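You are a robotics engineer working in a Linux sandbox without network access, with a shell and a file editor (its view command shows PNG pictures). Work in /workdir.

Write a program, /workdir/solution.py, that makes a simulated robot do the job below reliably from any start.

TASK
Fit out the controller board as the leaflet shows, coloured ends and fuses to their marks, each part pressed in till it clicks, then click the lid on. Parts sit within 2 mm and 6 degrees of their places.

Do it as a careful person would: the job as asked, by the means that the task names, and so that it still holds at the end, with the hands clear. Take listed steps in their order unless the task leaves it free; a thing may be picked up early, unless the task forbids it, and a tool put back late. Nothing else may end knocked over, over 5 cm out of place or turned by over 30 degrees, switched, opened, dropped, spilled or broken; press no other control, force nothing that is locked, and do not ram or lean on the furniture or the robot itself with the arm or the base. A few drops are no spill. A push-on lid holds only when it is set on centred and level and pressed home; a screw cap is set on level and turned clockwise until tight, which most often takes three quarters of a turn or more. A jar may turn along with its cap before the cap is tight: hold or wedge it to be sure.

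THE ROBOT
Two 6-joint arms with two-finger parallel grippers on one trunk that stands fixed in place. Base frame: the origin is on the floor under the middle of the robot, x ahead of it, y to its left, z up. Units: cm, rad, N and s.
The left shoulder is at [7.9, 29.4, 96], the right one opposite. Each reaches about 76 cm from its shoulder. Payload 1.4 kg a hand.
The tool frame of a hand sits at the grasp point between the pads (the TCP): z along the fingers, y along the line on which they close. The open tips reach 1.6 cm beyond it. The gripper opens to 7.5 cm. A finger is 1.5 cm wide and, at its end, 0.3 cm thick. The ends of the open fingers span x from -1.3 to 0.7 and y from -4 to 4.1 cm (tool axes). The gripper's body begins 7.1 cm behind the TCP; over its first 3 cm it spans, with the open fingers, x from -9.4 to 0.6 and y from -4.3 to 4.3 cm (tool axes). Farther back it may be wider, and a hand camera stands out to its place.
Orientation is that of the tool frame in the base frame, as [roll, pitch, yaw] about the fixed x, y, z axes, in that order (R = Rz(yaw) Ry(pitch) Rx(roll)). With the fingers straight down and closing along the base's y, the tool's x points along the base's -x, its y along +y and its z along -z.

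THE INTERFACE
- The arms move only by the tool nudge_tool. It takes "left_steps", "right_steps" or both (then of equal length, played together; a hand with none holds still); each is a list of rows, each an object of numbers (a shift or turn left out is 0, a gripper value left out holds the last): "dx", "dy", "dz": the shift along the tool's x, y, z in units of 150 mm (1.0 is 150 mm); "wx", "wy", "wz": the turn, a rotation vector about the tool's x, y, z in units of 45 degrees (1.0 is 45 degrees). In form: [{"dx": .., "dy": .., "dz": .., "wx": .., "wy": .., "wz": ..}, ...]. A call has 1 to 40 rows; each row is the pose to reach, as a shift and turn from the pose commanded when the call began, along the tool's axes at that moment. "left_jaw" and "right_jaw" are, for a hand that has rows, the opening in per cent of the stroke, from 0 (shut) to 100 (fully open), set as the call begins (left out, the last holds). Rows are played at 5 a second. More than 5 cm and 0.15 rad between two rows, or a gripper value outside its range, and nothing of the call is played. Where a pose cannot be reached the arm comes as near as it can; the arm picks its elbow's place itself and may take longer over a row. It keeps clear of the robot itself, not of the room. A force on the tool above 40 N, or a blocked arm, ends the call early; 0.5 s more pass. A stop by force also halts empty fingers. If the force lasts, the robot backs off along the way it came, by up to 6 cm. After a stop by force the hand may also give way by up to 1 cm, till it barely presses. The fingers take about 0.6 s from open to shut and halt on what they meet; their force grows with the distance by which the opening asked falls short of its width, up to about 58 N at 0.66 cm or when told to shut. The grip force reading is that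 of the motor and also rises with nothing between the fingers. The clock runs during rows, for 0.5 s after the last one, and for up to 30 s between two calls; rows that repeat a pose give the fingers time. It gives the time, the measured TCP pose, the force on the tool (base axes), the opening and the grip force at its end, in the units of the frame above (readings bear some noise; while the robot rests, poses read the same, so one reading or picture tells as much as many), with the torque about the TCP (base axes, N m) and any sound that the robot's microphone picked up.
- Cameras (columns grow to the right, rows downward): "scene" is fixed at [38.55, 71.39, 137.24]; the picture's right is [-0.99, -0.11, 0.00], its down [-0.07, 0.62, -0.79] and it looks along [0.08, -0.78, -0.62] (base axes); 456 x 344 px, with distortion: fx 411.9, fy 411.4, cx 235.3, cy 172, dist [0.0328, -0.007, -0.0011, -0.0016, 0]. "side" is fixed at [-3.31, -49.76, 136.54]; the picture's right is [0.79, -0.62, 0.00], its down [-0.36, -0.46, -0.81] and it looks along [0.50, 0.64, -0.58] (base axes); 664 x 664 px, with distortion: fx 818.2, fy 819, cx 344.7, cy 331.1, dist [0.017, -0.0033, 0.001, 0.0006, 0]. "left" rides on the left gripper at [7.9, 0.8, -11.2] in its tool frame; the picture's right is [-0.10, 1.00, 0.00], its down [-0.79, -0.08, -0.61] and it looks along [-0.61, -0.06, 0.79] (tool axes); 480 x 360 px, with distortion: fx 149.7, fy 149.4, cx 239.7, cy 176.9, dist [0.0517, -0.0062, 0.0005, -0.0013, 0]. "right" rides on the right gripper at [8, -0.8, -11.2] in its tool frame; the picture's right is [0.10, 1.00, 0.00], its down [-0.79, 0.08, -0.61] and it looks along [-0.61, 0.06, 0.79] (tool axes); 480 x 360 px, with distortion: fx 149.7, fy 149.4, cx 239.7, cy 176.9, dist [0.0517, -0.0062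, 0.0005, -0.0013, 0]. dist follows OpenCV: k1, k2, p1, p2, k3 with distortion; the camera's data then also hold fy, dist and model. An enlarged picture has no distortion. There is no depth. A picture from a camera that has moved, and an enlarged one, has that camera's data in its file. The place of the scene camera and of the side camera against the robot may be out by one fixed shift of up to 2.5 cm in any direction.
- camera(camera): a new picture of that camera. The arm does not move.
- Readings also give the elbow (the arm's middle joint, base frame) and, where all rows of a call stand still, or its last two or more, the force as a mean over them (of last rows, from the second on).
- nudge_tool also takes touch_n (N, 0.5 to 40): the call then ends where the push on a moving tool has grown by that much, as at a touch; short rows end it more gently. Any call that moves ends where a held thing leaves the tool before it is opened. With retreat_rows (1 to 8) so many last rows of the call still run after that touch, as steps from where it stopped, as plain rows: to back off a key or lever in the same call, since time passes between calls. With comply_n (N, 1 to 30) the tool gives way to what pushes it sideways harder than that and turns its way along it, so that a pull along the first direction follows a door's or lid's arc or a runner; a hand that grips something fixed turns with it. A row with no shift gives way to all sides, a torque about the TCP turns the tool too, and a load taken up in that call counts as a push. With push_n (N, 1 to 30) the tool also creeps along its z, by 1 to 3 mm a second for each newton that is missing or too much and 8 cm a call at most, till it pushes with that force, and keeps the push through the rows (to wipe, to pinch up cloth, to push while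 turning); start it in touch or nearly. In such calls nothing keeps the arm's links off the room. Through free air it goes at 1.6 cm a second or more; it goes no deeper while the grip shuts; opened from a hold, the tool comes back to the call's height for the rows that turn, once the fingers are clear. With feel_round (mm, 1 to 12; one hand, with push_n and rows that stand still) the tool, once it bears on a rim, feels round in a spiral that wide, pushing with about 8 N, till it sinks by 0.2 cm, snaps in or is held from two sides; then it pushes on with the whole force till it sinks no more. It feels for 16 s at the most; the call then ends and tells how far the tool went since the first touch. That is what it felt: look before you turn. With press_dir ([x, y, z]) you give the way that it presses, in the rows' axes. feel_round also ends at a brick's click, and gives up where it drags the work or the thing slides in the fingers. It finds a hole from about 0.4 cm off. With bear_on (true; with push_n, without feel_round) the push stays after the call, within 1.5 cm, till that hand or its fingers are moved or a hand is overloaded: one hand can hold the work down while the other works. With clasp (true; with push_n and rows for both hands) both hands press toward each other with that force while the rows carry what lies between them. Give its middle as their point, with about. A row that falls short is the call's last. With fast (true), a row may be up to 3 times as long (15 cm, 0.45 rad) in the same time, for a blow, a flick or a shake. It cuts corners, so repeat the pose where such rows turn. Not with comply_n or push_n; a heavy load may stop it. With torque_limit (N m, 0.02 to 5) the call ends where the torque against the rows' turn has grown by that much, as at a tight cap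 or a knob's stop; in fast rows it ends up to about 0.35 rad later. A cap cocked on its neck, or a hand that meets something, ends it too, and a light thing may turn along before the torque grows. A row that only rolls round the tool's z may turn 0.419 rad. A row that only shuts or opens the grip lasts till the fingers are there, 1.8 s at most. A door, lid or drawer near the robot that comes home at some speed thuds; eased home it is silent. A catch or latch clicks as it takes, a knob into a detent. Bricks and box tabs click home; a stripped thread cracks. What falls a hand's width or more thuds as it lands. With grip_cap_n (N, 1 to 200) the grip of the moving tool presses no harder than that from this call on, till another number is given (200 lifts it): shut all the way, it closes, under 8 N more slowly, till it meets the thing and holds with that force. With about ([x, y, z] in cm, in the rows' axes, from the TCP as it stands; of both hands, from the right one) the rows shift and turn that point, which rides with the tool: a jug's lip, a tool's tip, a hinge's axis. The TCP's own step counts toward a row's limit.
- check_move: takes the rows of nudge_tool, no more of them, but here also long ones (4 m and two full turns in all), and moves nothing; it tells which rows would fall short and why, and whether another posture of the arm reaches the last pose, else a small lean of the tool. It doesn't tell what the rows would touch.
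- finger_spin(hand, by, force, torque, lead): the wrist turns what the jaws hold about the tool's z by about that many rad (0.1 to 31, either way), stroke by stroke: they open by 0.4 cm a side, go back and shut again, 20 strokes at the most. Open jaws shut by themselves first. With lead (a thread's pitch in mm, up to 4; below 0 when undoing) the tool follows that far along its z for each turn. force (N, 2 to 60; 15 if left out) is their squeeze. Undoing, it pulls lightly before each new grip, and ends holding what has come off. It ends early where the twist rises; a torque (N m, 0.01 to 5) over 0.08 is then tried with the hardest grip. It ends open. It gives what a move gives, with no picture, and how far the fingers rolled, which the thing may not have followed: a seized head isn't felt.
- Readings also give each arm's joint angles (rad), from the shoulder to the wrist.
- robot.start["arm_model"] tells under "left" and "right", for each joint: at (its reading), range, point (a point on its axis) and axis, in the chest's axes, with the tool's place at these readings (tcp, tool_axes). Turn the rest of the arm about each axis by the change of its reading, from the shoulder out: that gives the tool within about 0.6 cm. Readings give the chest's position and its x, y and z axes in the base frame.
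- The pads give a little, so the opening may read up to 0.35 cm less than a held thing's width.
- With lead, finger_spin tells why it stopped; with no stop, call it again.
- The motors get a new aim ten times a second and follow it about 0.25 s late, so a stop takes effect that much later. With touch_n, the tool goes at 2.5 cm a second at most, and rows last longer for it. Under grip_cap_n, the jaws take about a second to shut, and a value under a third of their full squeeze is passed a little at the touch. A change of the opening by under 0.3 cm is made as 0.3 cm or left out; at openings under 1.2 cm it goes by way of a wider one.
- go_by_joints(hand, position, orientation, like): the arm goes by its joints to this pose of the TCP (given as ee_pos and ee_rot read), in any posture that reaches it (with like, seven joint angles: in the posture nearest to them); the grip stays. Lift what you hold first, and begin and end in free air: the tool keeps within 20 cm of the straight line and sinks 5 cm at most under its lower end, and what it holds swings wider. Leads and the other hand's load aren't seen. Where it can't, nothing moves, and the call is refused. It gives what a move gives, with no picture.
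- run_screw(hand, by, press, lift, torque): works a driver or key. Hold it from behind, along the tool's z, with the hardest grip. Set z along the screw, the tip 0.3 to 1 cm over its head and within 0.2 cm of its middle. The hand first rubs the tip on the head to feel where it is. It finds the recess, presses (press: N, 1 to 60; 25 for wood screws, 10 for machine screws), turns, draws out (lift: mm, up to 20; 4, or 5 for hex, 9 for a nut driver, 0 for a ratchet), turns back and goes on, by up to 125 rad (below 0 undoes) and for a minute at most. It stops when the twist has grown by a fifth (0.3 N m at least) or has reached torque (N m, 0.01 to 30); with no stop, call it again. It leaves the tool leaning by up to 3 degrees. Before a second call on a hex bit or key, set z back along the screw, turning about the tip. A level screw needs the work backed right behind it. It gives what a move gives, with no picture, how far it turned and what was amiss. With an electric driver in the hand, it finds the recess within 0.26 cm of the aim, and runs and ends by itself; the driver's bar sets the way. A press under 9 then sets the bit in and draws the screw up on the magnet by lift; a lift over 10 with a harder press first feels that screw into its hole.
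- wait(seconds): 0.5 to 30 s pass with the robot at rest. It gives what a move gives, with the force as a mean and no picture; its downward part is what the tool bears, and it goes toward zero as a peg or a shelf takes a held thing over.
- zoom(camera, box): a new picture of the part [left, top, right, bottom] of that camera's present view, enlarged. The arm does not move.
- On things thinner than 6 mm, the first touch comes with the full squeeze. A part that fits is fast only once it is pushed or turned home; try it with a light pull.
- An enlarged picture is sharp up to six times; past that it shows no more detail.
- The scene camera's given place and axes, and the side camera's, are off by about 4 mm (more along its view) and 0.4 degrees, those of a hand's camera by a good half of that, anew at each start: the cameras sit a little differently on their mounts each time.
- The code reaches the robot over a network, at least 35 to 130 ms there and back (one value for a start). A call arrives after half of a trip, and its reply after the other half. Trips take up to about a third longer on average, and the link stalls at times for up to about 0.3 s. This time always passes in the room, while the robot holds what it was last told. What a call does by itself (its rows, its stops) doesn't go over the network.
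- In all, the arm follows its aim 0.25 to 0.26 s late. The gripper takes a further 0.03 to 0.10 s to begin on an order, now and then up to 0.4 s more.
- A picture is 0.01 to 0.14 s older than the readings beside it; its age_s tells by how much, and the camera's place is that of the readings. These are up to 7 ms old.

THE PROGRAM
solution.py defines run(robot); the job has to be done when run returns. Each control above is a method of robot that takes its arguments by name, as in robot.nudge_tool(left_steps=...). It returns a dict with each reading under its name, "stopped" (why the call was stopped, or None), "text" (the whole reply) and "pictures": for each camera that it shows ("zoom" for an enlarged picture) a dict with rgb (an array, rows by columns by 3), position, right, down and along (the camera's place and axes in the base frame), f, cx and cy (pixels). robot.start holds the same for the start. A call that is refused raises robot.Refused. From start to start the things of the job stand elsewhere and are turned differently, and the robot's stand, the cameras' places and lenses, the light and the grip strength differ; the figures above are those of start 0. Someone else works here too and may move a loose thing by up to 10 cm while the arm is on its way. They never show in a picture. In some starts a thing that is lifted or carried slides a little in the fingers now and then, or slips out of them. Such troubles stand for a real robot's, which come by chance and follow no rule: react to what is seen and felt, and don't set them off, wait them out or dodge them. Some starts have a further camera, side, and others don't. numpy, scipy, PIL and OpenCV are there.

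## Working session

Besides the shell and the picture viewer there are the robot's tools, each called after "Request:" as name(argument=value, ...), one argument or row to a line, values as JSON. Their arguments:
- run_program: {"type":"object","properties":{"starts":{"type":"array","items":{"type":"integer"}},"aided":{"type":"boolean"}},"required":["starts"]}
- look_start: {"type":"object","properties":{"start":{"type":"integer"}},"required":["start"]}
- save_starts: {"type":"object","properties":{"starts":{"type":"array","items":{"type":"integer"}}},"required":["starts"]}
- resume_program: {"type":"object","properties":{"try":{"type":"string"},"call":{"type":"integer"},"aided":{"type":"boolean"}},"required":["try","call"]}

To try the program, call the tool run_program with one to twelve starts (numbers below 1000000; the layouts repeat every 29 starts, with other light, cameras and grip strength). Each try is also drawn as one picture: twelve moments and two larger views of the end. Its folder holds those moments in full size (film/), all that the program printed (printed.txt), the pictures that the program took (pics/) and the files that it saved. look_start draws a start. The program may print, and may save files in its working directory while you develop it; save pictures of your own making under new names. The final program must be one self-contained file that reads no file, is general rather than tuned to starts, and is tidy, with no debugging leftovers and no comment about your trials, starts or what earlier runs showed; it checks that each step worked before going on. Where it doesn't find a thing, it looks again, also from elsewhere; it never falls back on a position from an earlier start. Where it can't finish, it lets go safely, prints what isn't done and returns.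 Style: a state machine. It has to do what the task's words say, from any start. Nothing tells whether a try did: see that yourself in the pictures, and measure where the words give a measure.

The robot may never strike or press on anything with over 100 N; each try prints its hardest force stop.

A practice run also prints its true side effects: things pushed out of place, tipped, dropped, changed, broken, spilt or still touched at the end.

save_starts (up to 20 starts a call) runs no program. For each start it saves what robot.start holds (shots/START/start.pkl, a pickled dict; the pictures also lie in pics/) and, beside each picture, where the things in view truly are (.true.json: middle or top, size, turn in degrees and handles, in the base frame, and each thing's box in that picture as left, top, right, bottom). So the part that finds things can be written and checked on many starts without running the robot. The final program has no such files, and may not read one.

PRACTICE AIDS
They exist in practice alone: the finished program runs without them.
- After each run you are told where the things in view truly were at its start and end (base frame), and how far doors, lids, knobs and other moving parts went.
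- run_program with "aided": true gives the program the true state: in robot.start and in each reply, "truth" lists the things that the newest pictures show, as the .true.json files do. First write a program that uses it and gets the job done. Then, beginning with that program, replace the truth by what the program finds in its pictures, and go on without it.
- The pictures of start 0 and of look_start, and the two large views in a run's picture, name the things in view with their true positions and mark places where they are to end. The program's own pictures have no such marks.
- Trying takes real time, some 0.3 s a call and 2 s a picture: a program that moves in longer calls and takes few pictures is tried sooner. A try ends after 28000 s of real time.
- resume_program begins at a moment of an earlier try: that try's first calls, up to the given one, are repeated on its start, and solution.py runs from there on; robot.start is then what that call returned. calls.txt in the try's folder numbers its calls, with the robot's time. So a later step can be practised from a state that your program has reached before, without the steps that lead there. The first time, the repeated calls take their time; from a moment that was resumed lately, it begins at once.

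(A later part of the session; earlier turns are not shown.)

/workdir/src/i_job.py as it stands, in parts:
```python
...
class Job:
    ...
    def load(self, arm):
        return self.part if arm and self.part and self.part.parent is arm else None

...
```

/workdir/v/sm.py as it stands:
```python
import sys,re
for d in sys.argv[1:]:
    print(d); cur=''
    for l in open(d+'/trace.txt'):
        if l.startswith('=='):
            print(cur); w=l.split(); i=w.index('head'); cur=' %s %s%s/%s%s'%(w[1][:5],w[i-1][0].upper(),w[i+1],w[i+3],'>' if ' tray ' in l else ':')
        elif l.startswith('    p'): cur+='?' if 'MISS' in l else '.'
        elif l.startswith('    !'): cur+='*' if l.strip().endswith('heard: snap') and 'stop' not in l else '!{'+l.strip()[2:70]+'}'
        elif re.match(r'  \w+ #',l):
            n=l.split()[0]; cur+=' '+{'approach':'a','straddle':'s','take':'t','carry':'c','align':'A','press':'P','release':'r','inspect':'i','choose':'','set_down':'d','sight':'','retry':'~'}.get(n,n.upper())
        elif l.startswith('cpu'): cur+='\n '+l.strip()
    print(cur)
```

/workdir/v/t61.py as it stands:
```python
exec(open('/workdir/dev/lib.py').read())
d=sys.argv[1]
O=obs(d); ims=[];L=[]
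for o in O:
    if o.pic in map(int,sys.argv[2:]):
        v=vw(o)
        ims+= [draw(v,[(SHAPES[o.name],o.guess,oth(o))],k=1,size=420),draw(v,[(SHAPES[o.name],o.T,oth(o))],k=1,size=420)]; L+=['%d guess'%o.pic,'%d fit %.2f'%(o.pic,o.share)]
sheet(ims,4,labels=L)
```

Request:
run_program(
  starts=[118,119,120,122,123,124,125,128,129,130,134,135],
)

```text
start 118: the program ran to its end; ended at 879 s after 537 calls; force stops 0; side effects: none; picture: runs/024_start118/film.png
truly, at the start (base frame, cm): controller board middle [47.8, 18.6, 75.0], turned -21.0 degrees; motor driver middle [51.3, 3.5, 75.6], turned -90.0 degrees; motor driver middle [51.3, -1.5, 75.6], turned -90.0 degrees; motor driver middle [51.3, -6.5, 75.6], turned -90.0 degrees; motor driver middle [46.5, 3.5, 75.6], turned -90.0 degrees; motor driver middle [46.5, -1.5, 75.6], turned -90.0 degrees; red blade fuse middle [32.3, 3.5, 75.4], turned -90.0 degrees; blue blade fuse middle [32.3, -1.5, 75.4], turned -90.0 degrees; terminal block middle [41.2, 3.5, 75.4], turned -90.0 degrees; terminal block middle [41.2, -1.5, 75.4], turned -90.0 degrees; plug-in relay middle [45.8, -6.5, 75.8], turned -90.0 degrees; radio module middle [35.7, -6.5, 75.3], turned -90.0 degrees; fan lid middle [41.8, -17.5, 77.5], turned 0.0 degrees; antistatic tray middle [41.8, -9.2, 74.6], turned -90.0 degrees; purple t-shirt middle [35.8, 45.9, 77.9], its own corners (two of the hem, then the upper outer ends) [[39.0, 50.0, 74.5], [36.5, 45.1, 74.5], [24.6, 44.8, 74.5], [31.9, 48.4, 74.5]], the middle of its top edge [33.4, 46.7, 81.3], 16% lying open; folded teal t-shirt middle [39.1, -38.5, 77.1], turned -89.0 degrees
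truly, at the end (base frame, cm): controller board middle [47.7, 18.6, 75.0], turned -21.0 degrees; motor driver middle [52.1, 21.0, 76.4], turned -20.0 degrees; motor driver middle [46.1, 23.3, 76.4], turned -21.0 degrees; motor driver middle [43.2, 24.5, 76.4], turned -20.0 degrees; motor driver middle [55.1, 19.9, 76.4], turned -21.0 degrees; motor driver middle [49.1, 22.2, 76.4], turned -21.0 degrees; red blade fuse middle [41.7, 20.8, 76.1], turned -21.0 degrees; blue blade fuse middle [45.0, 19.5, 76.1], turned -21.0 degrees; terminal block middle [43.6, 15.8, 76.1], turned -21.0 degrees; terminal block middle [40.3, 17.1, 76.1], turned -21.0 degrees; plug-in relay middle [48.3, 16.1, 76.6], turned -21.0 degrees; radio module middle [52.6, 14.5, 76.1], turned -21.0 degrees; fan lid middle [47.7, 18.6, 78.0], turned 159.0 degrees; folded teal t-shirt middle [39.1, -38.5, 77.1], turned -89.0 degrees; purple t-shirt middle [35.8, 45.9, 77.9], its own corners (two of the hem, then the upper outer ends) [[39.0, 50.0, 74.5], [36.5, 45.1, 74.5], [24.6, 44.8, 74.5], [31.9, 48.4, 74.5]], the middle of its top edge [33.4, 46.7, 81.3], 16% lying open; laundry basket middle [35.8, 47.0, 77.5], turned -90.0 degrees
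All parts and the lid have clicked in.

start 119: the program ran to its end; ended at 1058 s after 599 calls; force stops 0; side effects: none; picture: runs/024_start119/film.png
truly, at the start (base frame, cm): controller board middle [45.7, 10.8, 75.0], turned -87.0 degrees; motor driver middle [52.8, -4.7, 75.6], turned -88.0 degrees; motor driver middle [53.0, -9.7, 75.6], turned -88.0 degrees; motor driver middle [53.2, -14.7, 75.6], turned -88.0 degrees; motor driver middle [48.0, -4.9, 75.6], turned -88.0 degrees; motor driver middle [48.2, -9.9, 75.6], turned -88.0 degrees; red blade fuse middle [33.8, -5.5, 75.4], turned -88.0 degrees; blue blade fuse middle [34.0, -10.5, 75.4], turned -88.0 degrees; terminal block middle [42.7, -5.1, 75.4], turned -88.0 degrees; terminal block middle [42.9, -10.1, 75.4], turned -88.0 degrees; plug-in relay middle [47.7, -14.9, 75.8], turned -88.0 degrees; radio module middle [37.6, -15.3, 75.3], turned -88.0 degrees; fan lid middle [44.2, -26.0, 77.5], turned 2.0 degrees; antistatic tray middle [43.8, -17.8, 74.6], turned -88.0 degrees; folded teal t-shirt middle [39.1, -48.5, 77.1], turned -89.0 degrees; folded teal t-shirt middle [40.0, -49.2, 75.0], turned -91.0 degrees
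truly, at the end (base frame, cm): controller board middle [45.7, 10.8, 75.0], turned -87.0 degrees; motor driver middle [49.2, 17.4, 76.4], turned -87.0 degrees; motor driver middle [49.3, 14.2, 76.4], turned -87.0 degrees; motor driver middle [49.5, 11.0, 76.4], turned -86.0 degrees; motor driver middle [49.9, 4.6, 76.4], turned -87.0 degrees; motor driver middle [49.7, 7.8, 76.4], turned -86.0 degrees; red blade fuse middle [45.2, 17.2, 76.1], turned -87.0 degrees; blue blade fuse middle [45.4, 13.6, 76.1], turned -87.0 degrees; terminal block middle [41.5, 13.4, 76.1], turned -87.0 degrees; terminal block middle [41.3, 17.0, 76.1], turned -87.0 degrees; plug-in relay middle [43.6, 9.3, 76.6], turned -87.0 degrees; radio module middle [43.9, 4.7, 76.1], turned -87.0 degrees; fan lid middle [44.2, -26.0, 77.5], turned 2.0 degrees; purple t-shirt middle [35.8, 35.9, 77.9], its own corners (two of the hem, then the upper outer ends) [[39.0, 40.0, 74.5], [36.5, 35.1, 74.5], [24.6, 34.8, 74.5], [31.9, 38.4, 74.5]], the middle of its top edge [33.4, 36.7, 81.3], 16% lying open; laundry basket middle [35.8, 37.0, 77.5], turned -90.0 degrees; folded teal t-shirt middle [39.1, -48.5, 77.1], turned -89.0 degrees
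Stopped: the lid is not where it was seen.
Not fitted: lid

start 120: the program ran to its end; ended at 1003 s after 580 calls; force stops 0; side effects: none; picture: runs/024_start120/film.png
truly, at the start (base frame, cm): controller board middle [48.5, 15.0, 75.0], turned -76.0 degrees; motor driver middle [51.3, -1.5, 75.6], turned -90.0 degrees; motor driver middle [51.3, -6.5, 75.6], turned -90.0 degrees; motor driver middle [51.3, -11.5, 75.6], turned -90.0 degrees; motor driver middle [46.5, -1.5, 75.6], turned -90.0 degrees; motor driver middle [46.5, -6.5, 75.6], turned -90.0 degrees; red blade fuse middle [32.3, -1.5, 75.4], turned -90.0 degrees; blue blade fuse middle [32.3, -6.5, 75.4], turned -90.0 degrees; terminal block middle [41.2, -1.5, 75.4], turned -90.0 degrees; terminal block middle [41.2, -6.5, 75.4], turned -90.0 degrees; plug-in relay middle [45.8, -11.5, 75.8], turned -90.0 degrees; radio module middle [35.7, -11.5, 75.3], turned -90.0 degrees; fan lid middle [41.8, -22.5, 77.5], turned 0.0 degrees; antistatic tray middle [41.8, -14.2, 74.6], turned -90.0 degrees; purple t-shirt middle [35.8, 40.9, 77.9], its own corners (two of the hem, then the upper outer ends) [[39.0, 45.0, 74.5], [36.5, 40.1, 74.5], [24.6, 39.8, 74.5], [31.9, 43.4, 74.5]], the middle of its top edge [33.4, 41.7, 81.3], 16% lying open; folded teal t-shirt middle [39.1, -43.5, 77.1], turned -89.0 degrees
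truly, at the end (base frame, cm): controller board middle [48.4, 15.1, 75.0], turned -76.0 degrees; motor driver middle [52.9, 12.9, 76.4], turned -76.0 degrees; motor driver middle [50.5, 22.2, 76.4], turned -75.0 degrees; motor driver middle [51.3, 19.1, 76.4], turned -75.0 degrees; motor driver middle [53.7, 9.8, 76.4], turned -76.0 degrees; motor driver middle [52.1, 16.0, 76.4], turned -75.0 degrees; red blade fuse middle [46.7, 21.2, 76.1], turned -76.0 degrees; blue blade fuse middle [47.6, 17.7, 76.1], turned -76.0 degrees; terminal block middle [43.8, 16.7, 76.1], turned -76.0 degrees; terminal block middle [42.9, 20.2, 76.1], turned -76.0 degrees; plug-in relay middle [46.7, 13.2, 76.6], turned -76.0 degrees; radio module middle [47.9, 8.7, 76.1], turned -76.0 degrees; fan lid middle [48.4, 15.1, 78.0], turned 104.0 degrees; purple t-shirt middle [35.8, 40.9, 77.9], its own corners (two of the hem, then the upper outer ends) [[39.0, 45.0, 74.5], [36.5, 40.1, 74.5], [24.6, 39.8, 74.5], [31.9, 43.4, 74.5]], the middle of its top edge [33.4, 41.7, 81.3], 16% lying open; laundry basket middle [35.8, 42.0, 77.5], turned -90.0 degrees; folded teal t-shirt middle [39.1, -43.5, 77.1], turned -89.0 degrees
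All parts and the lid have clicked in.

start 122: the program ran to its end; ended at 957 s after 566 calls; force stops 0; side effects: none; picture: runs/024_start122/film.png
truly, at the start (base frame, cm): controller board middle [45.6, 15.8, 75.0], turned -90.0 degrees; motor driver middle [50.4, -0.9, 75.6], turned -92.0 degrees; motor driver middle [50.2, -5.9, 75.6], turned -92.0 degrees; motor driver middle [49.9, -10.9, 75.6], turned -92.0 degrees; motor driver middle [45.6, -0.7, 75.6], turned -92.0 degrees; motor driver middle [45.4, -5.7, 75.6], turned -92.0 degrees; red blade fuse middle [31.4, -0.1, 75.4], turned -92.0 degrees; blue blade fuse middle [31.2, -5.1, 75.4], turned -92.0 degrees; terminal block middle [40.3, -0.4, 75.4], turned -92.0 degrees; terminal block middle [40.1, -5.4, 75.4], turned -92.0 degrees; plug-in relay middle [44.4, -10.6, 75.8], turned -92.0 degrees; radio module middle [34.3, -10.2, 75.3], turned -92.0 degrees; fan lid middle [40.0, -21.4, 77.5], turned -2.0 degrees; antistatic tray middle [40.3, -13.2, 74.6], turned -92.0 degrees; purple t-shirt middle [35.8, 40.9, 77.9], its own corners (two of the hem, then the upper outer ends) [[39.0, 45.0, 74.5], [36.5, 40.1, 74.5], [24.6, 39.8, 74.5], [31.9, 43.4, 74.5]], the middle of its top edge [33.4, 41.7, 81.3], 16% lying open; folded teal t-shirt middle [39.1, -43.5, 77.1], turned -89.0 degrees
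truly, at the end (base frame, cm): controller board middle [45.6, 15.9, 75.0], turned -90.0 degrees; motor driver middle [49.4, 12.7, 76.4], turned -89.0 degrees; motor driver middle [49.4, 22.3, 76.4], turned -90.0 degrees; motor driver middle [49.4, 19.1, 76.4], turned -89.0 degrees; motor driver middle [49.4, 9.5, 76.4], turned -90.0 degrees; motor driver middle [49.4, 15.9, 76.4], turned -90.0 degrees; red blade fuse middle [45.4, 22.3, 76.1], turned 90.0 degrees; blue blade fuse middle [45.4, 18.7, 76.1], turned -90.0 degrees; terminal block middle [41.5, 18.7, 76.1], turned -90.0 degrees; terminal block middle [41.5, 22.3, 76.1], turned -90.0 degrees; plug-in relay middle [43.3, 14.5, 76.6], turned -90.0 degrees; radio module middle [43.5, 9.9, 76.1], turned -90.0 degrees; fan lid middle [45.6, 15.9, 78.0], turned -90.0 degrees; purple t-shirt middle [35.8, 40.9, 77.9], its own corners (two of the hem, then the upper outer ends) [[39.0, 45.0, 74.5], [36.5, 40.1, 74.5], [24.6, 39.8, 74.5], [31.9, 43.4, 74.5]], the middle of its top edge [33.4, 41.7, 81.3], 16% lying open; laundry basket middle [35.8, 42.0, 77.5], turned -90.0 degrees; folded teal t-shirt middle [39.1, -43.5, 77.1], turned -89.0 degrees
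All parts and the lid have clicked in.

start 123: the program ran to its end; ended at 884 s after 524 calls; force stops 0; side effects: none; picture: runs/024_start123/film.png
truly, at the start (base frame, cm): controller board middle [46.4, 20.9, 75.0], turned -87.0 degrees; motor driver middle [52.8, 4.7, 75.6], turned -88.0 degrees; motor driver middle [52.9, -0.3, 75.6], turned -88.0 degrees; motor driver middle [53.1, -5.3, 75.6], turned -88.0 degrees; motor driver middle [48.0, 4.5, 75.6], turned -88.0 degrees; motor driver middle [48.1, -0.5, 75.6], turned -88.0 degrees; red blade fuse middle [33.8, 4.2, 75.4], turned -88.0 degrees; blue blade fuse middle [34.0, -0.8, 75.4], turned -88.0 degrees; terminal block middle [42.7, 4.4, 75.4], turned -88.0 degrees; terminal block middle [42.8, -0.6, 75.4], turned -88.0 degrees; plug-in relay middle [47.6, -5.5, 75.8], turned -88.0 degrees; radio module middle [37.5, -5.8, 75.3], turned -88.0 degrees; fan lid middle [43.9, -16.6, 77.5], turned 2.0 degrees; antistatic tray middle [43.7, -8.3, 74.6], turned -88.0 degrees; purple t-shirt middle [40.8, 45.9, 77.9], its own corners (two of the hem, then the upper outer ends) [[44.0, 50.0, 74.5], [41.5, 45.1, 74.5], [29.6, 44.8, 74.5], [36.9, 48.4, 74.5]], the middle of its top edge [38.4, 46.7, 81.3], 16% lying open; laundry basket middle [40.8, 47.0, 77.5], turned -90.0 degrees
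truly, at the end (base frame, cm): controller board middle [46.5, 20.9, 75.0], turned -87.0 degrees; motor driver middle [50.2, 21.1, 76.4], turned -87.0 degrees; motor driver middle [50.1, 24.3, 76.4], turned -87.0 degrees; motor driver middle [49.9, 27.5, 76.4], turned -87.0 degrees; motor driver middle [50.6, 14.7, 76.4], turned -87.0 degrees; motor driver middle [50.4, 17.9, 76.4], turned -86.0 degrees; red blade fuse middle [45.9, 27.4, 76.1], turned 93.0 degrees; blue blade fuse middle [46.1, 23.7, 76.1], turned -87.0 degrees; terminal block middle [42.2, 23.5, 76.1], turned -87.0 degrees; terminal block middle [42.0, 27.1, 76.1], turned -87.0 degrees; plug-in relay middle [44.3, 19.4, 76.6], turned -87.0 degrees; radio module middle [44.7, 14.8, 76.1], turned -87.0 degrees; fan lid middle [46.5, 20.9, 78.0], turned 93.0 degrees; purple t-shirt middle [40.8, 45.9, 77.9], its own corners (two of the hem, then the upper outer ends) [[44.0, 50.0, 74.5], [41.5, 45.1, 74.5], [29.6, 44.8, 74.5], [36.9, 48.4, 74.5]], the middle of its top edge [38.4, 46.7, 81.3], 16% lying open; folded teal t-shirt middle [44.1, -38.5, 77.1], turned -89.0 degrees; laundry basket middle [40.8, 47.0, 77.5], turned -90.0 degrees
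All parts and the lid have clicked in.

start 124: the program ran to its end; ended at 977 s after 548 calls; force stops 0; side effects: none; picture: runs/024_start124/film.png
truly, at the start (base frame, cm): controller board middle [51.7, 15.9, 75.0], turned -99.0 degrees; motor driver middle [55.4, -0.4, 75.6], turned -90.0 degrees; motor driver middle [55.5, -5.4, 75.6], turned -90.0 degrees; motor driver middle [55.5, -10.4, 75.6], turned -90.0 degrees; motor driver middle [50.6, -0.5, 75.6], turned -90.0 degrees; motor driver middle [50.7, -5.5, 75.6], turned -90.0 degrees; red blade fuse middle [36.4, -0.6, 75.4], turned -90.0 degrees; blue blade fuse middle [36.5, -5.6, 75.4], turned -90.0 degrees; terminal block middle [45.3, -0.5, 75.4], turned -90.0 degrees; terminal block middle [45.4, -5.5, 75.4], turned -90.0 degrees; plug-in relay middle [50.0, -10.5, 75.8], turned -90.0 degrees; radio module middle [39.9, -10.6, 75.3], turned -90.0 degrees; fan lid middle [46.1, -21.5, 77.5], turned 0.0 degrees; antistatic tray middle [46.0, -13.2, 74.6], turned -90.0 degrees; folded teal t-shirt middle [44.1, -43.5, 77.1], turned -89.0 degrees; folded teal t-shirt middle [45.0, -44.2, 75.0], turned -91.0 degrees
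truly, at the end (base frame, cm): controller board middle [51.7, 15.9, 75.0], turned -99.0 degrees; motor driver middle [55.9, 18.5, 76.4], turned -99.0 degrees; motor driver middle [54.5, 9.0, 76.4], turned -98.0 degrees; motor driver middle [55.0, 12.2, 76.4], turned -98.0 degrees; motor driver middle [56.4, 21.6, 76.4], turned -99.0 degrees; motor driver middle [55.5, 15.3, 76.4], turned -98.0 degrees; red blade fuse middle [52.5, 22.3, 76.1], turned 81.0 degrees; blue blade fuse middle [51.9, 18.7, 76.1], turned 82.0 degrees; terminal block middle [48.6, 22.8, 76.1], turned -98.0 degrees; terminal block middle [48.1, 19.3, 76.1], turned -98.0 degrees; plug-in relay middle [49.3, 14.8, 76.6], turned -99.0 degrees; radio module middle [48.7, 10.3, 76.1], turned -99.0 degrees; fan lid middle [51.7, 15.9, 78.0], turned 82.0 degrees; purple t-shirt middle [40.8, 40.9, 77.9], its own corners (two of the hem, then the upper outer ends) [[44.0, 45.0, 74.5], [41.5, 40.1, 74.5], [29.6, 39.8, 74.5], [36.9, 43.4, 74.5]], the middle of its top edge [38.4, 41.7, 81.3], 16% lying open; laundry basket middle [40.8, 42.0, 77.5], turned -90.0 degrees; folded teal t-shirt middle [44.1, -43.5, 77.1], turned -89.0 degrees
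All parts and the lid have clicked in.

start 125: the program ran to its end; ended at 787 s after 473 calls; force stops 0; side effects: none; picture: runs/024_start125/film.png
truly, at the start (base frame, cm): controller board middle [35.7, 17.0, 75.0], turned -175.0 degrees; motor driver middle [51.4, 1.8, 75.6], turned -85.0 degrees; motor driver middle [51.8, -3.2, 75.6], turned -85.0 degrees; motor driver middle [52.2, -8.2, 75.6], turned -85.0 degrees; motor driver middle [46.6, 1.4, 75.6], turned -85.0 degrees; motor driver middle [47.0, -3.6, 75.6], turned -85.0 degrees; red blade fuse middle [32.5, 0.2, 75.4], turned -85.0 degrees; blue blade fuse middle [32.9, -4.7, 75.4], turned -85.0 degrees; terminal block middle [41.3, 1.0, 75.4], turned -85.0 degrees; terminal block middle [41.7, -4.0, 75.4], turned -85.0 degrees; plug-in relay middle [46.7, -8.6, 75.8], turned -85.0 degrees; radio module middle [36.7, -9.4, 75.3], turned -85.0 degrees; fan lid middle [43.7, -19.9, 77.5], turned 5.0 degrees; purple t-shirt middle [35.8, 40.9, 77.9], its own corners (two of the hem, then the upper outer ends) [[39.0, 45.0, 74.5], [36.5, 40.1, 74.5], [24.6, 39.8, 74.5], [31.9, 43.4, 74.5]], the middle of its top edge [33.4, 41.7, 81.3], 16% lying open; laundry basket middle [35.8, 42.0, 77.5], turned -90.0 degrees; antistatic tray middle [43.0, -11.6, 74.6], turned -85.0 degrees
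truly, at the end (base frame, cm): controller board middle [35.7, 17.0, 75.0], turned -175.0 degrees; motor driver middle [39.2, 13.5, 76.4], turned -174.0 degrees; motor driver middle [29.7, 12.6, 76.4], turned -174.0 degrees; motor driver middle [32.9, 12.9, 76.4], turned -174.0 degrees; motor driver middle [42.4, 13.8, 76.4], turned -175.0 degrees; motor driver middle [36.1, 13.2, 76.4], turned -174.0 degrees; red blade fuse middle [42.1, 17.8, 76.1], turned 5.0 degrees; blue blade fuse middle [38.5, 17.4, 76.1], turned 6.0 degrees; terminal block middle [41.7, 21.6, 76.1], turned -175.0 degrees; terminal block middle [38.1, 21.3, 76.1], turned -175.0 degrees; plug-in relay middle [34.1, 19.0, 76.6], turned 5.0 degrees; radio module middle [29.5, 18.5, 76.1], turned -175.0 degrees; fan lid middle [35.7, 17.0, 78.0], turned 5.0 degrees; purple t-shirt middle [35.8, 40.9, 77.9], its own corners (two of the hem, then the upper outer ends) [[39.0, 45.0, 74.5], [36.5, 40.1, 74.5], [24.6, 39.8, 74.5], [31.9, 43.4, 74.5]], the middle of its top edge [33.4, 41.7, 81.3], 16% lying open; laundry basket middle [35.8, 42.0, 77.5], turned -90.0 degrees; folded teal t-shirt middle [39.1, -43.5, 77.1], turned -89.0 degrees
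All parts and the lid have clicked in.

start 128: the program ran to its end; ended at 857 s after 494 calls; force stops 0; side effects: none; picture: runs/024_start128/film.png
truly, at the start (base frame, cm): controller board middle [41.9, 15.5, 75.0], turned -92.0 degrees; motor driver middle [50.4, 0.2, 75.6], turned -89.0 degrees; motor driver middle [50.5, -4.8, 75.6], turned -89.0 degrees; motor driver middle [50.6, -9.8, 75.6], turned -89.0 degrees; motor driver middle [45.6, 0.1, 75.6], turned -89.0 degrees; motor driver middle [45.7, -4.9, 75.6], turned -89.0 degrees; red blade fuse middle [31.4, -0.1, 75.4], turned -89.0 degrees; blue blade fuse middle [31.5, -5.1, 75.4], turned -89.0 degrees; terminal block middle [40.3, 0.0, 75.4], turned -89.0 degrees; terminal block middle [40.4, -5.0, 75.4], turned -89.0 degrees; plug-in relay middle [45.1, -9.9, 75.8], turned -89.0 degrees; radio module middle [35.0, -10.1, 75.3], turned -89.0 degrees; fan lid middle [41.3, -20.9, 77.5], turned 1.0 degrees; antistatic tray middle [41.1, -12.6, 74.6], turned -89.0 degrees; purple t-shirt middle [35.8, 40.9, 77.9], its own corners (two of the hem, then the upper outer ends) [[39.0, 45.0, 74.5], [36.5, 40.1, 74.5], [24.6, 39.8, 74.5], [31.9, 43.4, 74.5]], the middle of its top edge [33.4, 41.7, 81.3], 16% lying open; laundry basket middle [35.8, 42.0, 77.5], turned -90.0 degrees
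truly, at the end (base frame, cm): controller board middle [41.9, 15.5, 75.0], turned -92.0 degrees; motor driver middle [45.8, 18.6, 76.4], turned -92.0 degrees; motor driver middle [45.5, 9.0, 76.4], turned -92.0 degrees; motor driver middle [45.6, 12.2, 76.4], turned -92.0 degrees; motor driver middle [45.9, 21.8, 76.4], turned -92.0 degrees; motor driver middle [45.7, 15.4, 76.4], turned -91.0 degrees; red blade fuse middle [41.9, 22.0, 76.1], turned 88.0 degrees; blue blade fuse middle [41.8, 18.3, 76.1], turned -92.0 degrees; terminal block middle [38.0, 22.1, 76.1], turned -92.0 degrees; terminal block middle [37.9, 18.5, 76.1], turned -92.0 degrees; plug-in relay middle [39.6, 14.2, 76.6], turned -92.0 degrees; radio module middle [39.6, 9.6, 76.1], turned -92.0 degrees; fan lid middle [41.9, 15.5, 78.0], turned 88.0 degrees; purple t-shirt middle [35.8, 40.9, 77.9], its own corners (two of the hem, then the upper outer ends) [[39.0, 45.0, 74.5], [36.5, 40.1, 74.5], [24.6, 39.8, 74.5], [31.9, 43.4, 74.5]], the middle of its top edge [33.4, 41.7, 81.3], 16% lying open; laundry basket middle [35.8, 42.0, 77.5], turned -90.0 degrees; folded teal t-shirt middle [39.1, -43.5, 77.1], turned -89.0 degrees
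All parts and the lid have clicked in.

start 129: the program ran to its end; ended at 782 s after 474 calls; force stops 0; side effects: none; picture: runs/024_start129/film.png
truly, at the start (base frame, cm): controller board middle [44.2, 21.2, 75.0], turned -91.0 degrees; motor driver middle [50.5, 5.1, 75.6], turned -87.0 degrees; motor driver middle [50.7, 0.1, 75.6], turned -87.0 degrees; motor driver middle [51.0, -4.9, 75.6], turned -87.0 degrees; motor driver middle [45.7, 4.9, 75.6], turned -87.0 degrees; motor driver middle [45.9, -0.1, 75.6], turned -87.0 degrees; red blade fuse middle [31.5, 4.1, 75.4], turned -87.0 degrees; blue blade fuse middle [31.8, -0.9, 75.4], turned -87.0 degrees; terminal block middle [40.4, 4.6, 75.4], turned -87.0 degrees; terminal block middle [40.6, -0.4, 75.4], turned -87.0 degrees; plug-in relay middle [45.5, -5.2, 75.8], turned -87.0 degrees; radio module middle [35.4, -5.7, 75.3], turned -87.0 degrees; fan lid middle [42.1, -16.4, 77.5], turned 3.0 degrees; antistatic tray middle [41.7, -8.1, 74.6], turned -87.0 degrees; purple t-shirt middle [35.8, 45.9, 77.9], its own corners (two of the hem, then the upper outer ends) [[39.0, 50.0, 74.5], [36.5, 45.1, 74.5], [24.6, 44.8, 74.5], [31.9, 48.4, 74.5]], the middle of its top edge [33.4, 46.7, 81.3], 16% lying open; laundry basket middle [35.8, 47.0, 77.5], turned -90.0 degrees
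truly, at the end (base frame, cm): controller board middle [44.1, 21.2, 75.0], turned -91.0 degrees; motor driver middle [47.9, 21.1, 76.4], turned -91.0 degrees; motor driver middle [47.9, 17.9, 76.4], turned -91.0 degrees; motor driver middle [47.8, 14.7, 76.4], turned -91.0 degrees; motor driver middle [48.1, 27.5, 76.4], turned -90.0 degrees; motor driver middle [48.0, 24.3, 76.4], turned -91.0 degrees; red blade fuse middle [44.1, 27.7, 76.1], turned 89.0 degrees; blue blade fuse middle [44.0, 24.1, 76.1], turned -91.0 degrees; terminal block middle [40.2, 27.7, 76.1], turned -91.0 degrees; terminal block middle [40.1, 24.1, 76.1], turned -92.0 degrees; plug-in relay middle [41.9, 19.9, 76.6], turned -91.0 degrees; radio module middle [41.9, 15.3, 76.2], turned -91.0 degrees; fan lid middle [44.1, 21.2, 78.0], turned 89.0 degrees; purple t-shirt middle [35.8, 45.9, 77.9], its own corners (two of the hem, then the upper outer ends) [[39.0, 50.0, 74.5], [36.5, 45.1, 74.5], [24.6, 44.8, 74.5], [31.9, 48.4, 74.5]], the middle of its top edge [33.4, 46.7, 81.3], 16% lying open; folded teal t-shirt middle [39.1, -38.5, 77.1], turned -89.0 degrees; laundry basket middle [35.8, 47.0, 77.5], turned -90.0 degrees
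All parts and the lid have clicked in.

start 130: the program ran to its end; ended at 880 s after 526 calls; force stops 0; side effects: none; picture: runs/024_start130/film.png
truly, at the start (base frame, cm): controller board middle [44.5, 20.2, 75.0], turned -88.0 degrees; motor driver middle [53.4, 3.7, 75.6], turned -89.0 degrees; motor driver middle [53.5, -1.3, 75.6], turned -89.0 degrees; motor driver middle [53.5, -6.3, 75.6], turned -89.0 degrees; motor driver middle [48.6, 3.7, 75.6], turned -89.0 degrees; motor driver middle [48.7, -1.3, 75.6], turned -89.0 degrees; red blade fuse middle [34.4, 3.6, 75.4], turned -89.0 degrees; blue blade fuse middle [34.5, -1.4, 75.4], turned -89.0 degrees; terminal block middle [43.3, 3.6, 75.4], turned -89.0 degrees; terminal block middle [43.4, -1.4, 75.4], turned -89.0 degrees; plug-in relay middle [48.0, -6.3, 75.8], turned -89.0 degrees; radio module middle [37.9, -6.4, 75.3], turned -89.0 degrees; fan lid middle [44.1, -17.3, 77.5], turned 1.0 degrees; antistatic tray middle [44.0, -9.0, 74.6], turned -89.0 degrees; folded teal t-shirt middle [39.1, -38.5, 77.1], turned -89.0 degrees; folded teal t-shirt middle [40.0, -39.2, 75.0], turned -91.0 degrees
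truly, at the end (base frame, cm): controller board middle [44.3, 20.3, 75.0], turned -87.0 degrees; motor driver middle [48.1, 20.5, 76.4], turned -87.0 degrees; motor driver middle [47.9, 23.7, 76.4], turned -87.0 degrees; motor driver middle [47.8, 26.9, 76.4], turned -87.0 degrees; motor driver middle [48.4, 14.1, 76.4], turned -87.0 degrees; motor driver middle [48.2, 17.3, 76.4], turned -87.0 degrees; red blade fuse middle [43.8, 26.7, 76.1], turned 93.0 degrees; blue blade fuse middle [44.0, 23.1, 76.1], turned -87.0 degrees; terminal block middle [40.1, 22.9, 76.1], turned -87.0 degrees; terminal block middle [39.9, 26.5, 76.1], turned -87.0 degrees; plug-in relay middle [42.1, 18.8, 76.6], turned -87.0 degrees; radio module middle [42.4, 14.2, 76.1], turned -88.0 degrees; fan lid middle [44.3, 20.3, 78.0], turned 92.0 degrees; folded teal t-shirt middle [39.1, -38.5, 77.1], turned -89.0 degrees; purple t-shirt middle [35.8, 45.9, 77.9], its own corners (two of the hem, then the upper outer ends) [[39.0, 50.0, 74.5], [36.5, 45.1, 74.5], [24.6, 44.8, 74.5], [31.9, 48.4, 74.5]], the middle of its top edge [33.4, 46.7, 81.3], 16% lying open; folded teal t-shirt middle [40.0, -39.2, 75.0], turned -91.0 degrees
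All parts and the lid have clicked in.

start 134: the program ran to its end; ended at 880 s after 503 calls; force stops 0; side effects: none; picture: runs/024_start134/film.png
truly, at the start (base frame, cm): controller board middle [49.0, 20.9, 75.0], turned -92.0 degrees; motor driver middle [51.9, 4.4, 75.6], turned -92.0 degrees; motor driver middle [51.7, -0.6, 75.6], turned -92.0 degrees; motor driver middle [51.6, -5.6, 75.6], turned -92.0 degrees; motor driver middle [47.1, 4.6, 75.6], turned -92.0 degrees; motor driver middle [46.9, -0.4, 75.6], turned -92.0 degrees; red blade fuse middle [32.9, 5.0, 75.4], turned -92.0 degrees; blue blade fuse middle [32.7, 0.0, 75.4], turned -92.0 degrees; terminal block middle [41.8, 4.7, 75.4], turned -92.0 degrees; terminal block middle [41.6, -0.3, 75.4], turned -92.0 degrees; plug-in relay middle [46.1, -5.4, 75.8], turned -92.0 degrees; radio module middle [36.0, -5.1, 75.3], turned -92.0 degrees; fan lid middle [41.8, -16.3, 77.5], turned -2.0 degrees; antistatic tray middle [42.0, -8.0, 74.6], turned -92.0 degrees; purple t-shirt middle [40.8, 45.9, 77.9], its own corners (two of the hem, then the upper outer ends) [[44.0, 50.0, 74.5], [41.5, 45.1, 74.5], [29.6, 44.8, 74.5], [36.9, 48.4, 74.5]], the middle of its top edge [38.4, 46.7, 81.3], 16% lying open; laundry basket middle [40.8, 47.0, 77.5], turned -90.0 degrees
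truly, at the end (base frame, cm): controller board middle [49.0, 20.9, 75.0], turned -92.0 degrees; motor driver middle [52.8, 20.8, 76.4], turned -91.0 degrees; motor driver middle [52.7, 17.6, 76.4], turned -91.0 degrees; motor driver middle [52.6, 14.4, 76.4], turned -92.0 degrees; motor driver middle [53.0, 27.2, 76.4], turned -92.0 degrees; motor driver middle [52.9, 24.0, 76.4], turned -91.0 degrees; red blade fuse middle [49.0, 27.4, 76.1], turned 88.0 degrees; blue blade fuse middle [48.9, 23.8, 76.1], turned 88.0 degrees; terminal block middle [45.1, 27.5, 76.1], turned -92.0 degrees; terminal block middle [45.0, 23.9, 76.1], turned -92.0 degrees; plug-in relay middle [46.7, 19.6, 76.6], turned -92.0 degrees; radio module middle [46.7, 15.0, 76.1], turned -92.0 degrees; fan lid middle [49.0, 20.9, 78.0], turned 88.0 degrees; purple t-shirt middle [40.8, 45.9, 77.9], its own corners (two of the hem, then the upper outer ends) [[44.0, 50.0, 74.5], [41.5, 45.1, 74.5], [29.6, 44.8, 74.5], [36.9, 48.4, 74.5]], the middle of its top edge [38.4, 46.7, 81.3], 16% lying open; folded teal t-shirt middle [44.1, -38.5, 77.1], turned -89.0 degrees; laundry basket middle [40.8, 47.0, 77.5], turned -90.0 degrees
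All parts and the lid have clicked in.

start 135: the program ran to its end; ended at 934 s after 534 calls; force stops 0; side effects: none; picture: runs/024_start135/film.png
truly, at the start (base frame, cm): controller board middle [50.5, 19.9, 75.0], turned -26.0 degrees; motor driver middle [56.3, 3.5, 75.6], turned -90.0 degrees; motor driver middle [56.3, -1.5, 75.6], turned -90.0 degrees; motor driver middle [56.3, -6.5, 75.6], turned -90.0 degrees; motor driver middle [51.5, 3.5, 75.6], turned -90.0 degrees; motor driver middle [51.5, -1.5, 75.6], turned -90.0 degrees; red blade fuse middle [37.3, 3.5, 75.4], turned -90.0 degrees; blue blade fuse middle [37.3, -1.5, 75.4], turned -90.0 degrees; terminal block middle [46.2, 3.5, 75.4], turned -90.0 degrees; terminal block middle [46.2, -1.5, 75.4], turned -90.0 degrees; plug-in relay middle [50.8, -6.5, 75.8], turned -90.0 degrees; radio module middle [40.7, -6.5, 75.3], turned -90.0 degrees; fan lid middle [46.8, -17.5, 77.5], turned 0.0 degrees; antistatic tray middle [46.8, -9.2, 74.6], turned -90.0 degrees; folded teal t-shirt middle [44.1, -38.5, 77.1], turned -89.0 degrees; folded teal t-shirt middle [45.0, -39.2, 75.0], turned -91.0 degrees
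truly, at the end (base frame, cm): controller board middle [50.4, 19.9, 75.0], turned -26.0 degrees; motor driver middle [52.1, 23.3, 76.4], turned -26.0 degrees; motor driver middle [46.3, 26.1, 76.4], turned -26.0 degrees; motor driver middle [49.2, 24.7, 76.4], turned -26.0 degrees; motor driver middle [57.8, 20.5, 76.4], turned -26.0 degrees; motor driver middle [54.9, 21.9, 76.4], turned -26.0 degrees; red blade fuse middle [44.6, 22.5, 76.1], turned -26.0 degrees; blue blade fuse middle [47.8, 21.0, 76.1], turned -25.0 degrees; terminal block middle [46.1, 17.5, 76.1], turned -26.0 degrees; terminal block middle [42.9, 19.1, 76.1], turned -25.0 degrees; plug-in relay middle [50.7, 17.3, 76.6], turned -26.0 degrees; radio module middle [54.8, 15.4, 76.1], turned -26.0 degrees; fan lid middle [50.4, 19.9, 78.0], turned -26.0 degrees; purple t-shirt middle [40.8, 45.9, 77.9], its own corners (two of the hem, then the upper outer ends) [[44.0, 50.0, 74.5], [41.5, 45.1, 74.5], [29.6, 44.8, 74.5], [36.9, 48.4, 74.5]], the middle of its top edge [38.4, 46.7, 81.3], 16% lying open; folded teal t-shirt middle [44.1, -38.5, 77.1], turned -89.0 degrees; laundry basket middle [40.8, 47.0, 77.5], turned -90.0 degrees
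All parts and the lid have clicked in.
```

```bash
cd /workdir && cat > v/odd.sh <<'E'
#!/bin/bash
# only the unusual lines of the summaries
python3 v/sm.py "$@" | grep -E "^runs|~|!|FORGET|REGRIP|PUT_BACK|RECOVER|LOSE|[a-z.] SURVEY|a\. $|SURVEY\.*\?| c \?" | grep -v "CALIBRATE.. SURVEY\.* SEARCH" | cut -c1-260
E
chmod +x v/odd.sh; v/odd.sh runs/024_*; grep -n -A3 "== lid" runs/024_start119/trace.txt | cut -c1-160 | head -12
```

```text
runs/024_start118
 motor L90/25: a. s..... t. c . A.... P.... ~ . A.. P????*? r i. 
 termi L0/10: a. s... t. c . A.. P.... ~ . A.. P....*. r i. 
 termi L0/10: a. s... t. c . A.. P.... ~ . A.. P....*. r i. 
 relay L-90/25: a. 
runs/024_start119
 lid R90/35: a? FORGET SURVEY........ SEARCH 
 lid R90/35: a? FORGET SURVEY........ SEARCH 
 lid R90/35: a? FORGET SURVEY........ SEARCH 
 lid R90/35: a? FORGET SURVEY........ SEARCH 
 lid R90/35: a? FORGET SURVEY........ SEARCH 
 lid R90/35: a? PUT_BACK  FINISH
runs/024_start120
runs/024_start122
 motor L90/10: a? FORGET SEARCH. 
runs/024_start123
 motor L90/15: a? FORGET SEARCH. 
 relay L-90/30: a. s... t. c . A.. P.... ~ . A.. P.... ~ . A... P.... ~ . A.. P.....*. r i. 
runs/024_start124
runs/024_start125
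 lid R90/30: a. s... t. c!{440 left hand out of reach, approached as far as the arm can: row 8 } . A....... P.....*. r i.  FINISH
runs/024_start128
 relay L-90/30: a. s.... t. c . A.. P.... ~ . A... P.......*. r i. 
 lid R0/35: a. s.... t. c!{461 left hand out of reach, approached as far as the arm can: row 6 } . A....... P.....*. r i.  FINISH
runs/024_start129
runs/024_start130
 motor L90/15: a. s... t. c . A.. P.... ~ . A.. P....*. r i. 
 motor L90/20: a? FORGET SEARCH. 
runs/024_start134
 CALIBRATE.. SURVEY?............ SEARCH........... 
 motor L90/20: a. s.... t. c . A.. P.... ~ . A.. P....*. r i. 
runs/024_start135
392:== lid right head 90 lean 35 cost 3.3 at [ 43.9 -26.2  74.1] to slot [45.4 10.8]
393-  approach #511
394-    p228 lid 0.47/84 MISS tool[ 0.28 -0.26  4.21|-0.6 -0.8  0.1] F[-3.  1.  1.] w6.21
395-  forget #513
--
407:== lid right head 90 lean 35 cost 3.2 at [ 44.  -26.2  74.1] to slot [45.6 10.7]
408-  approach #527
409-    p238 lid 0.54/100 MISS tool[ 0.21 -0.00  3.77|-0.0 -0.2  0.3] F[-6.  1.  1.] w6.20
410-  forget #530
--
422:== lid right head 90 lean 35 cost 3.2 at [ 44.  -26.2  74.1] to slot [45.6 10.7]
423-  approach #544
```

```bash
cd /workdir && python3 v/t61.py runs/024_start119 228 238 && sed -n 395,407p runs/024_start119/trace.txt | cut -c1-100
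```

```text
  forget #513
  survey #513
    p230 lid 0.94/173 tool[-10.04  0.24 16.29|-13.6 13.3 -86.5] F[5. 1. 2.] w7.50
    p231 lid 0.86/299 tool[-9.96  0.23 16.32|-13.7 13.6 -86.6] F[5. 1. 2.] w7.50
    p232 other 0.95/40 at(43.5 -17.9 73.68 92)
    p233 lid 0.84/48 tool[-8.67 13.82 16.39|-15.3  9.2 -62.1] F[-4. -3. -2.] w7.50
    p234 board 0.81/378
    p235 other 0.94/62 at(43.5 -17.9 73.69 92)
    p236 lid 0.94/236 tool[-22.38 -7.34 17.38|-27.4 27.4 -88.8] F[-5.  5. -2.] w7.50
    p237 board 0.84/66
  search #527
  choose #527
== lid right head 90 lean 35 cost 3.2 at [ 44.  -26.2  74.1] to slot [45.6 10.7]
```

View /workdir/v/a.png

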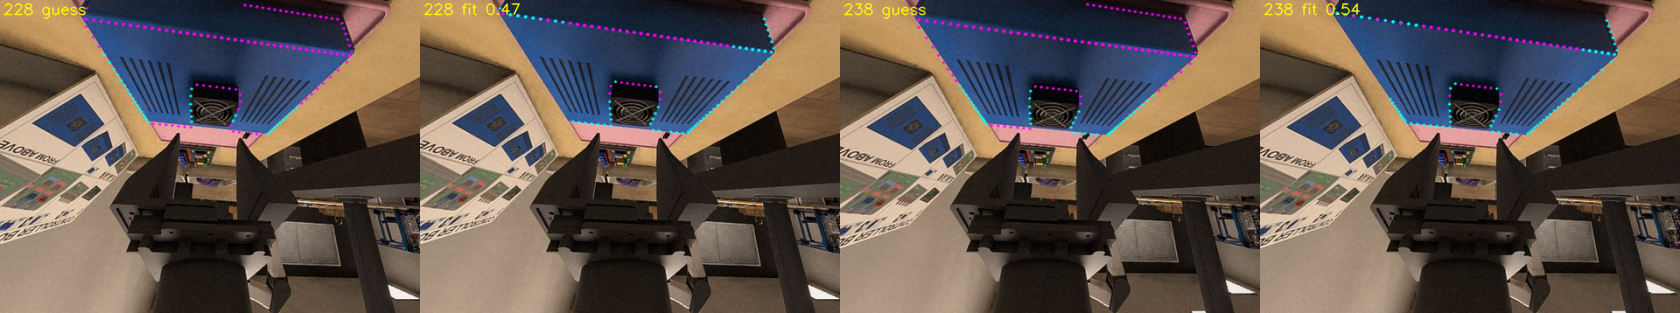

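```bash
cd /workdir && python3 - <<'E'
import pickle
for n,c in ((125,440),(128,461)):
    s,L=pickle.load(open('runs/024_start%d/rec.pkl'%n,'rb'))
    print([l for l in L[c-1][2]['text'].split('\n') if not l.startswith(('right','chest'))],len(L[c-1][1]['left_steps']))
    print(L[c-2][2]['left_ee_pos'],L[c-2][2]['left_joint angles'])
E
grep -A52 "== relay" runs/024_start123/trace.txt | sed 's/held\[[^]]*\]//; s/board [0-9./]* //' | cut -c1-120; sed -n 4,12p runs/024_start134/trace.txt
```

```text
['time: 729.6', 'left_ee_pos: [19.44, 29.38, 95.16]', 'left_ee_rot: [3.133, 0.267, 2.903]', 'left_wrist_force: [1.5, 1.3, 2.3]', 'left_torque: [-0.02, 0.08, -0.08]', 'left_grip_width: 7.48', 'left_gripper_force: 0.0', 'left_joint angles: [0.054, -0.641, 0.0, 2.36, 1.159, 1.531, -0.178]', 'left_elbow: [-7.7, 30.71, 117.19]', "left hand out of reach, approached as far as the arm can: row 8 (row 8: the arm would meet the robot's body; short by 1.9 cm and 0.087 rad)", "left joints allow a turn about the tool's z of: [1.571, 0.0]"] 18
[24.77, 33.76, 97.1] [-0.185, -0.147, 0.0, 1.995, 1.29, 1.529, -0.216]
['time: 796.5', 'left_ee_pos: [21.8, 27.99, 94.51]', 'left_ee_rot: [3.134, 0.285, 2.924]', 'left_wrist_force: [2.7, 0.5, 2.9]', 'left_torque: [-0.03, 0.09, -0.05]', 'left_grip_width: 7.49', 'left_gripper_force: 0.0', 'left_joint angles: [0.133, -0.55, 0.0, 2.349, 1.059, 1.553, -0.084]', 'left_elbow: [-5.69, 31.6, 118.5]', "left hand out of reach, approached as far as the arm can: row 6 (row 6: the arm would meet the robot's body; short by 1.5 cm and 0.087 rad)", "left joints allow a turn about the tool's z of: [1.92, -2.094]"] 14
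[24.78, 33.59, 97.2] [-0.164, -0.138, 0.0, 1.986, 1.299, 1.557, -0.166]
== relay left head -90 lean 30 cost 1.1 at [47.2 -5.4 74.2] to slot [43.7 19.7]
  approach #390
    p183 relay 0.97/105 tool[-0.02 -0.27  3.99|-0.3  0.3 -0.5] F[-6.  6.  1.] w3.00
  straddle #392
    p184 relay 0.77/106 tool[-0.03 -0.04  1.71| 0.0  0.2  0.1] F[-0.  1.  2.] w3.00
    p185 relay 0.55/73 tool[-0.05  0.08  0.50| 0.3 -0.1 -0.0] F[-1.  2.  2.] w3.00
    p186 relay 0.55/71 tool[-0.09  0.03  0.04| 0.3 -0.0 -0.0] F[-0.  0.  3.] w3.00
  take #398
    p187 relay 0.82/75  F[ 5. -4. -3.] w1.72
  carry #401
  sight #402
    p188 board 0.87/478
  align #403
    p189 relay 0.83/76 off[ 0.05  0.03  1.38|-0.3 -0.1  0.4]  F[0. 0. 2.] w1.72
    p190 relay 0.86/79 off[ 0.01 -0.08  0.76|-0.3 -0.1 -0.0]  F[-1.  0.  2.] w1.72
  press #407
    p191 relay 0.84/77 off[-0.07 -0.22  0.57|-0.5  0.2 -0.1]  F[-4.  1. 11.] w1.72
    p192 relay 0.88/81 off[-0.07 -0.21  0.59|-0.6  0.2 -0.1]  F[-2. -1.  7.] w1.72
    p193 relay 0.85/78 off[-0.07 -0.22  0.58|-0.4 -0.0 -0.0]  F[-1.  0. 10.] w1.72
    p194 relay 0.85/77 off[-0.07 -0.22  0.58|-0.6  0.1 -0.1]  F[-3.  1. 14.] w1.72
  retry #415
  sight #416
    p195 board 0.86/479
  align #417
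    p196 relay 0.87/79 off[-0.04  0.02  1.43|-0.1  0.1  0.3] aim[0.   0.01]  F[-0.  1.  2.] w1.72
    p197 relay 0.79/73 off[-0.01  0.11  0.70| 0.2 -0.1 -0.2] aim[0.   0.01]  F[-3.  1.  2.] w1.72
  press #421
    p198 relay 0.82/75 off[-0.01 -0.05  0.51|-0.3 -0.1 -0.2] aim[0.   0.01]  F[-3.  1.  9.] w1.72
    p199 relay 0.82/75 off[-0.01 -0.03  0.51|-0.1 -0.2 -0.2] aim[0.   0.01]  F[-2.  1.  9.] w1.72
    p200 relay 0.85/78 off[-0.01 -0.01  0.51|-0.1 -0.2 -0.2] aim[0.   0.01]  F[-0. -1. 12.] w1.72
    p201 relay 0.83/76 off[-0.01  0.00  0.47|-0.1 -0.1 -0.2] aim[0.   0.01]  F[-0. -0. 15.] w1.72
  retry #429
  sight #430
    p202 board 0.87/497
  align #431
    p203 relay 0.79/60 off[ 0.10  0.23  1.36| 0.1 -0.1  0.7] aim[0.01 0.16]  F[-0.  1.  2.] w1.72
    p204 relay 0.85/78 off[ 0.16  0.34  0.68| 0.2 -0.4 -0.1] aim[0.01 0.16]  F[-2.  1.  2.] w1.72
    p205 relay 0.86/79 off[ 0.01  0.15  0.79|-0.1  0.0  0.2] aim[0.01 0.16]  F[-2.  1.  2.] w1.72
  press #437
    p206 relay 0.85/78 off[-0.01 -0.00  0.53|-0.2  0.0 -0.2] aim[0.01 0.16]  F[-2. -0.  8.] w1.72
    p207 relay 0.85/77 off[-0.02  0.00  0.51|-0.6  0.0 -0.2] aim[0.01 0.16]  F[-2.  1.  6.] w1.72
    p208 relay 0.83/76 off[-0.02 -0.00  0.50|-0.5 -0.2 -0.1] aim[0.01 0.16]  F[-0.  0.  8.] w1.72
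    p209 relay 0.84/77 off[-0.01  0.01  0.48|-0.4 -0.1 -0.1] aim[0.01 0.16]  F[ 1. -0. 12.] w1.72
  retry #445
  sight #446
    p210 board 0.85/479
  align #447
    p211 relay 0.79/72 off[ 0.02  0.19  1.37|-0.1 -0.1  0.4] aim[0.01 0.19]  F[0. 0. 2.] w1.72
    p212 relay 0.84/76 off[ 0.10  0.27  0.66| 0.1 -0.3 -0.0] aim[0.01 0.19]  F[ 0. -0.  2.] w1.72
  press #451
    p213 relay 0.86/79 off[-0.02  0.23  0.55|-0.1 -0.0 -0.2] aim[0.01 0.19]  F[-1.  1.  7.] w1.72
    p214 relay 0.85/78 off[-0.01  0.23  0.53| 0.1 -0.1 -0.3] aim[0.01 0.19]  F[-1.  1.  6.] w1.72
    p215 relay 0.85/78 off[ 0.00  0.20  0.49| 0.0 -0.0 -0.3] aim[0.01 0.19]  F[ 2. -0.  9.] w1.72
  survey #6
    p4 board 0.04/17 MISS at(49.8 -41.9 73.99 95)
    p5 board 0.86/482 at(48.5 20.8 74.13 -93)
    p6 board 0.92/762 at(48.5 20.8 74.12 -93)
    p8 lid 0.92/115 at(42.5 -14.8 74.47 1)
    p9 lid 0.90/228 at(42.4 -14.8 74.45 1)
    p11 other 0.67/44 at(42.7 -6.6 74.06 91)
    p12 other 0.73/67 at(42.7 -6.5 74.06 91)
    p13 other 0.96/53 at(42.7 -6.5 74.06 91)
```

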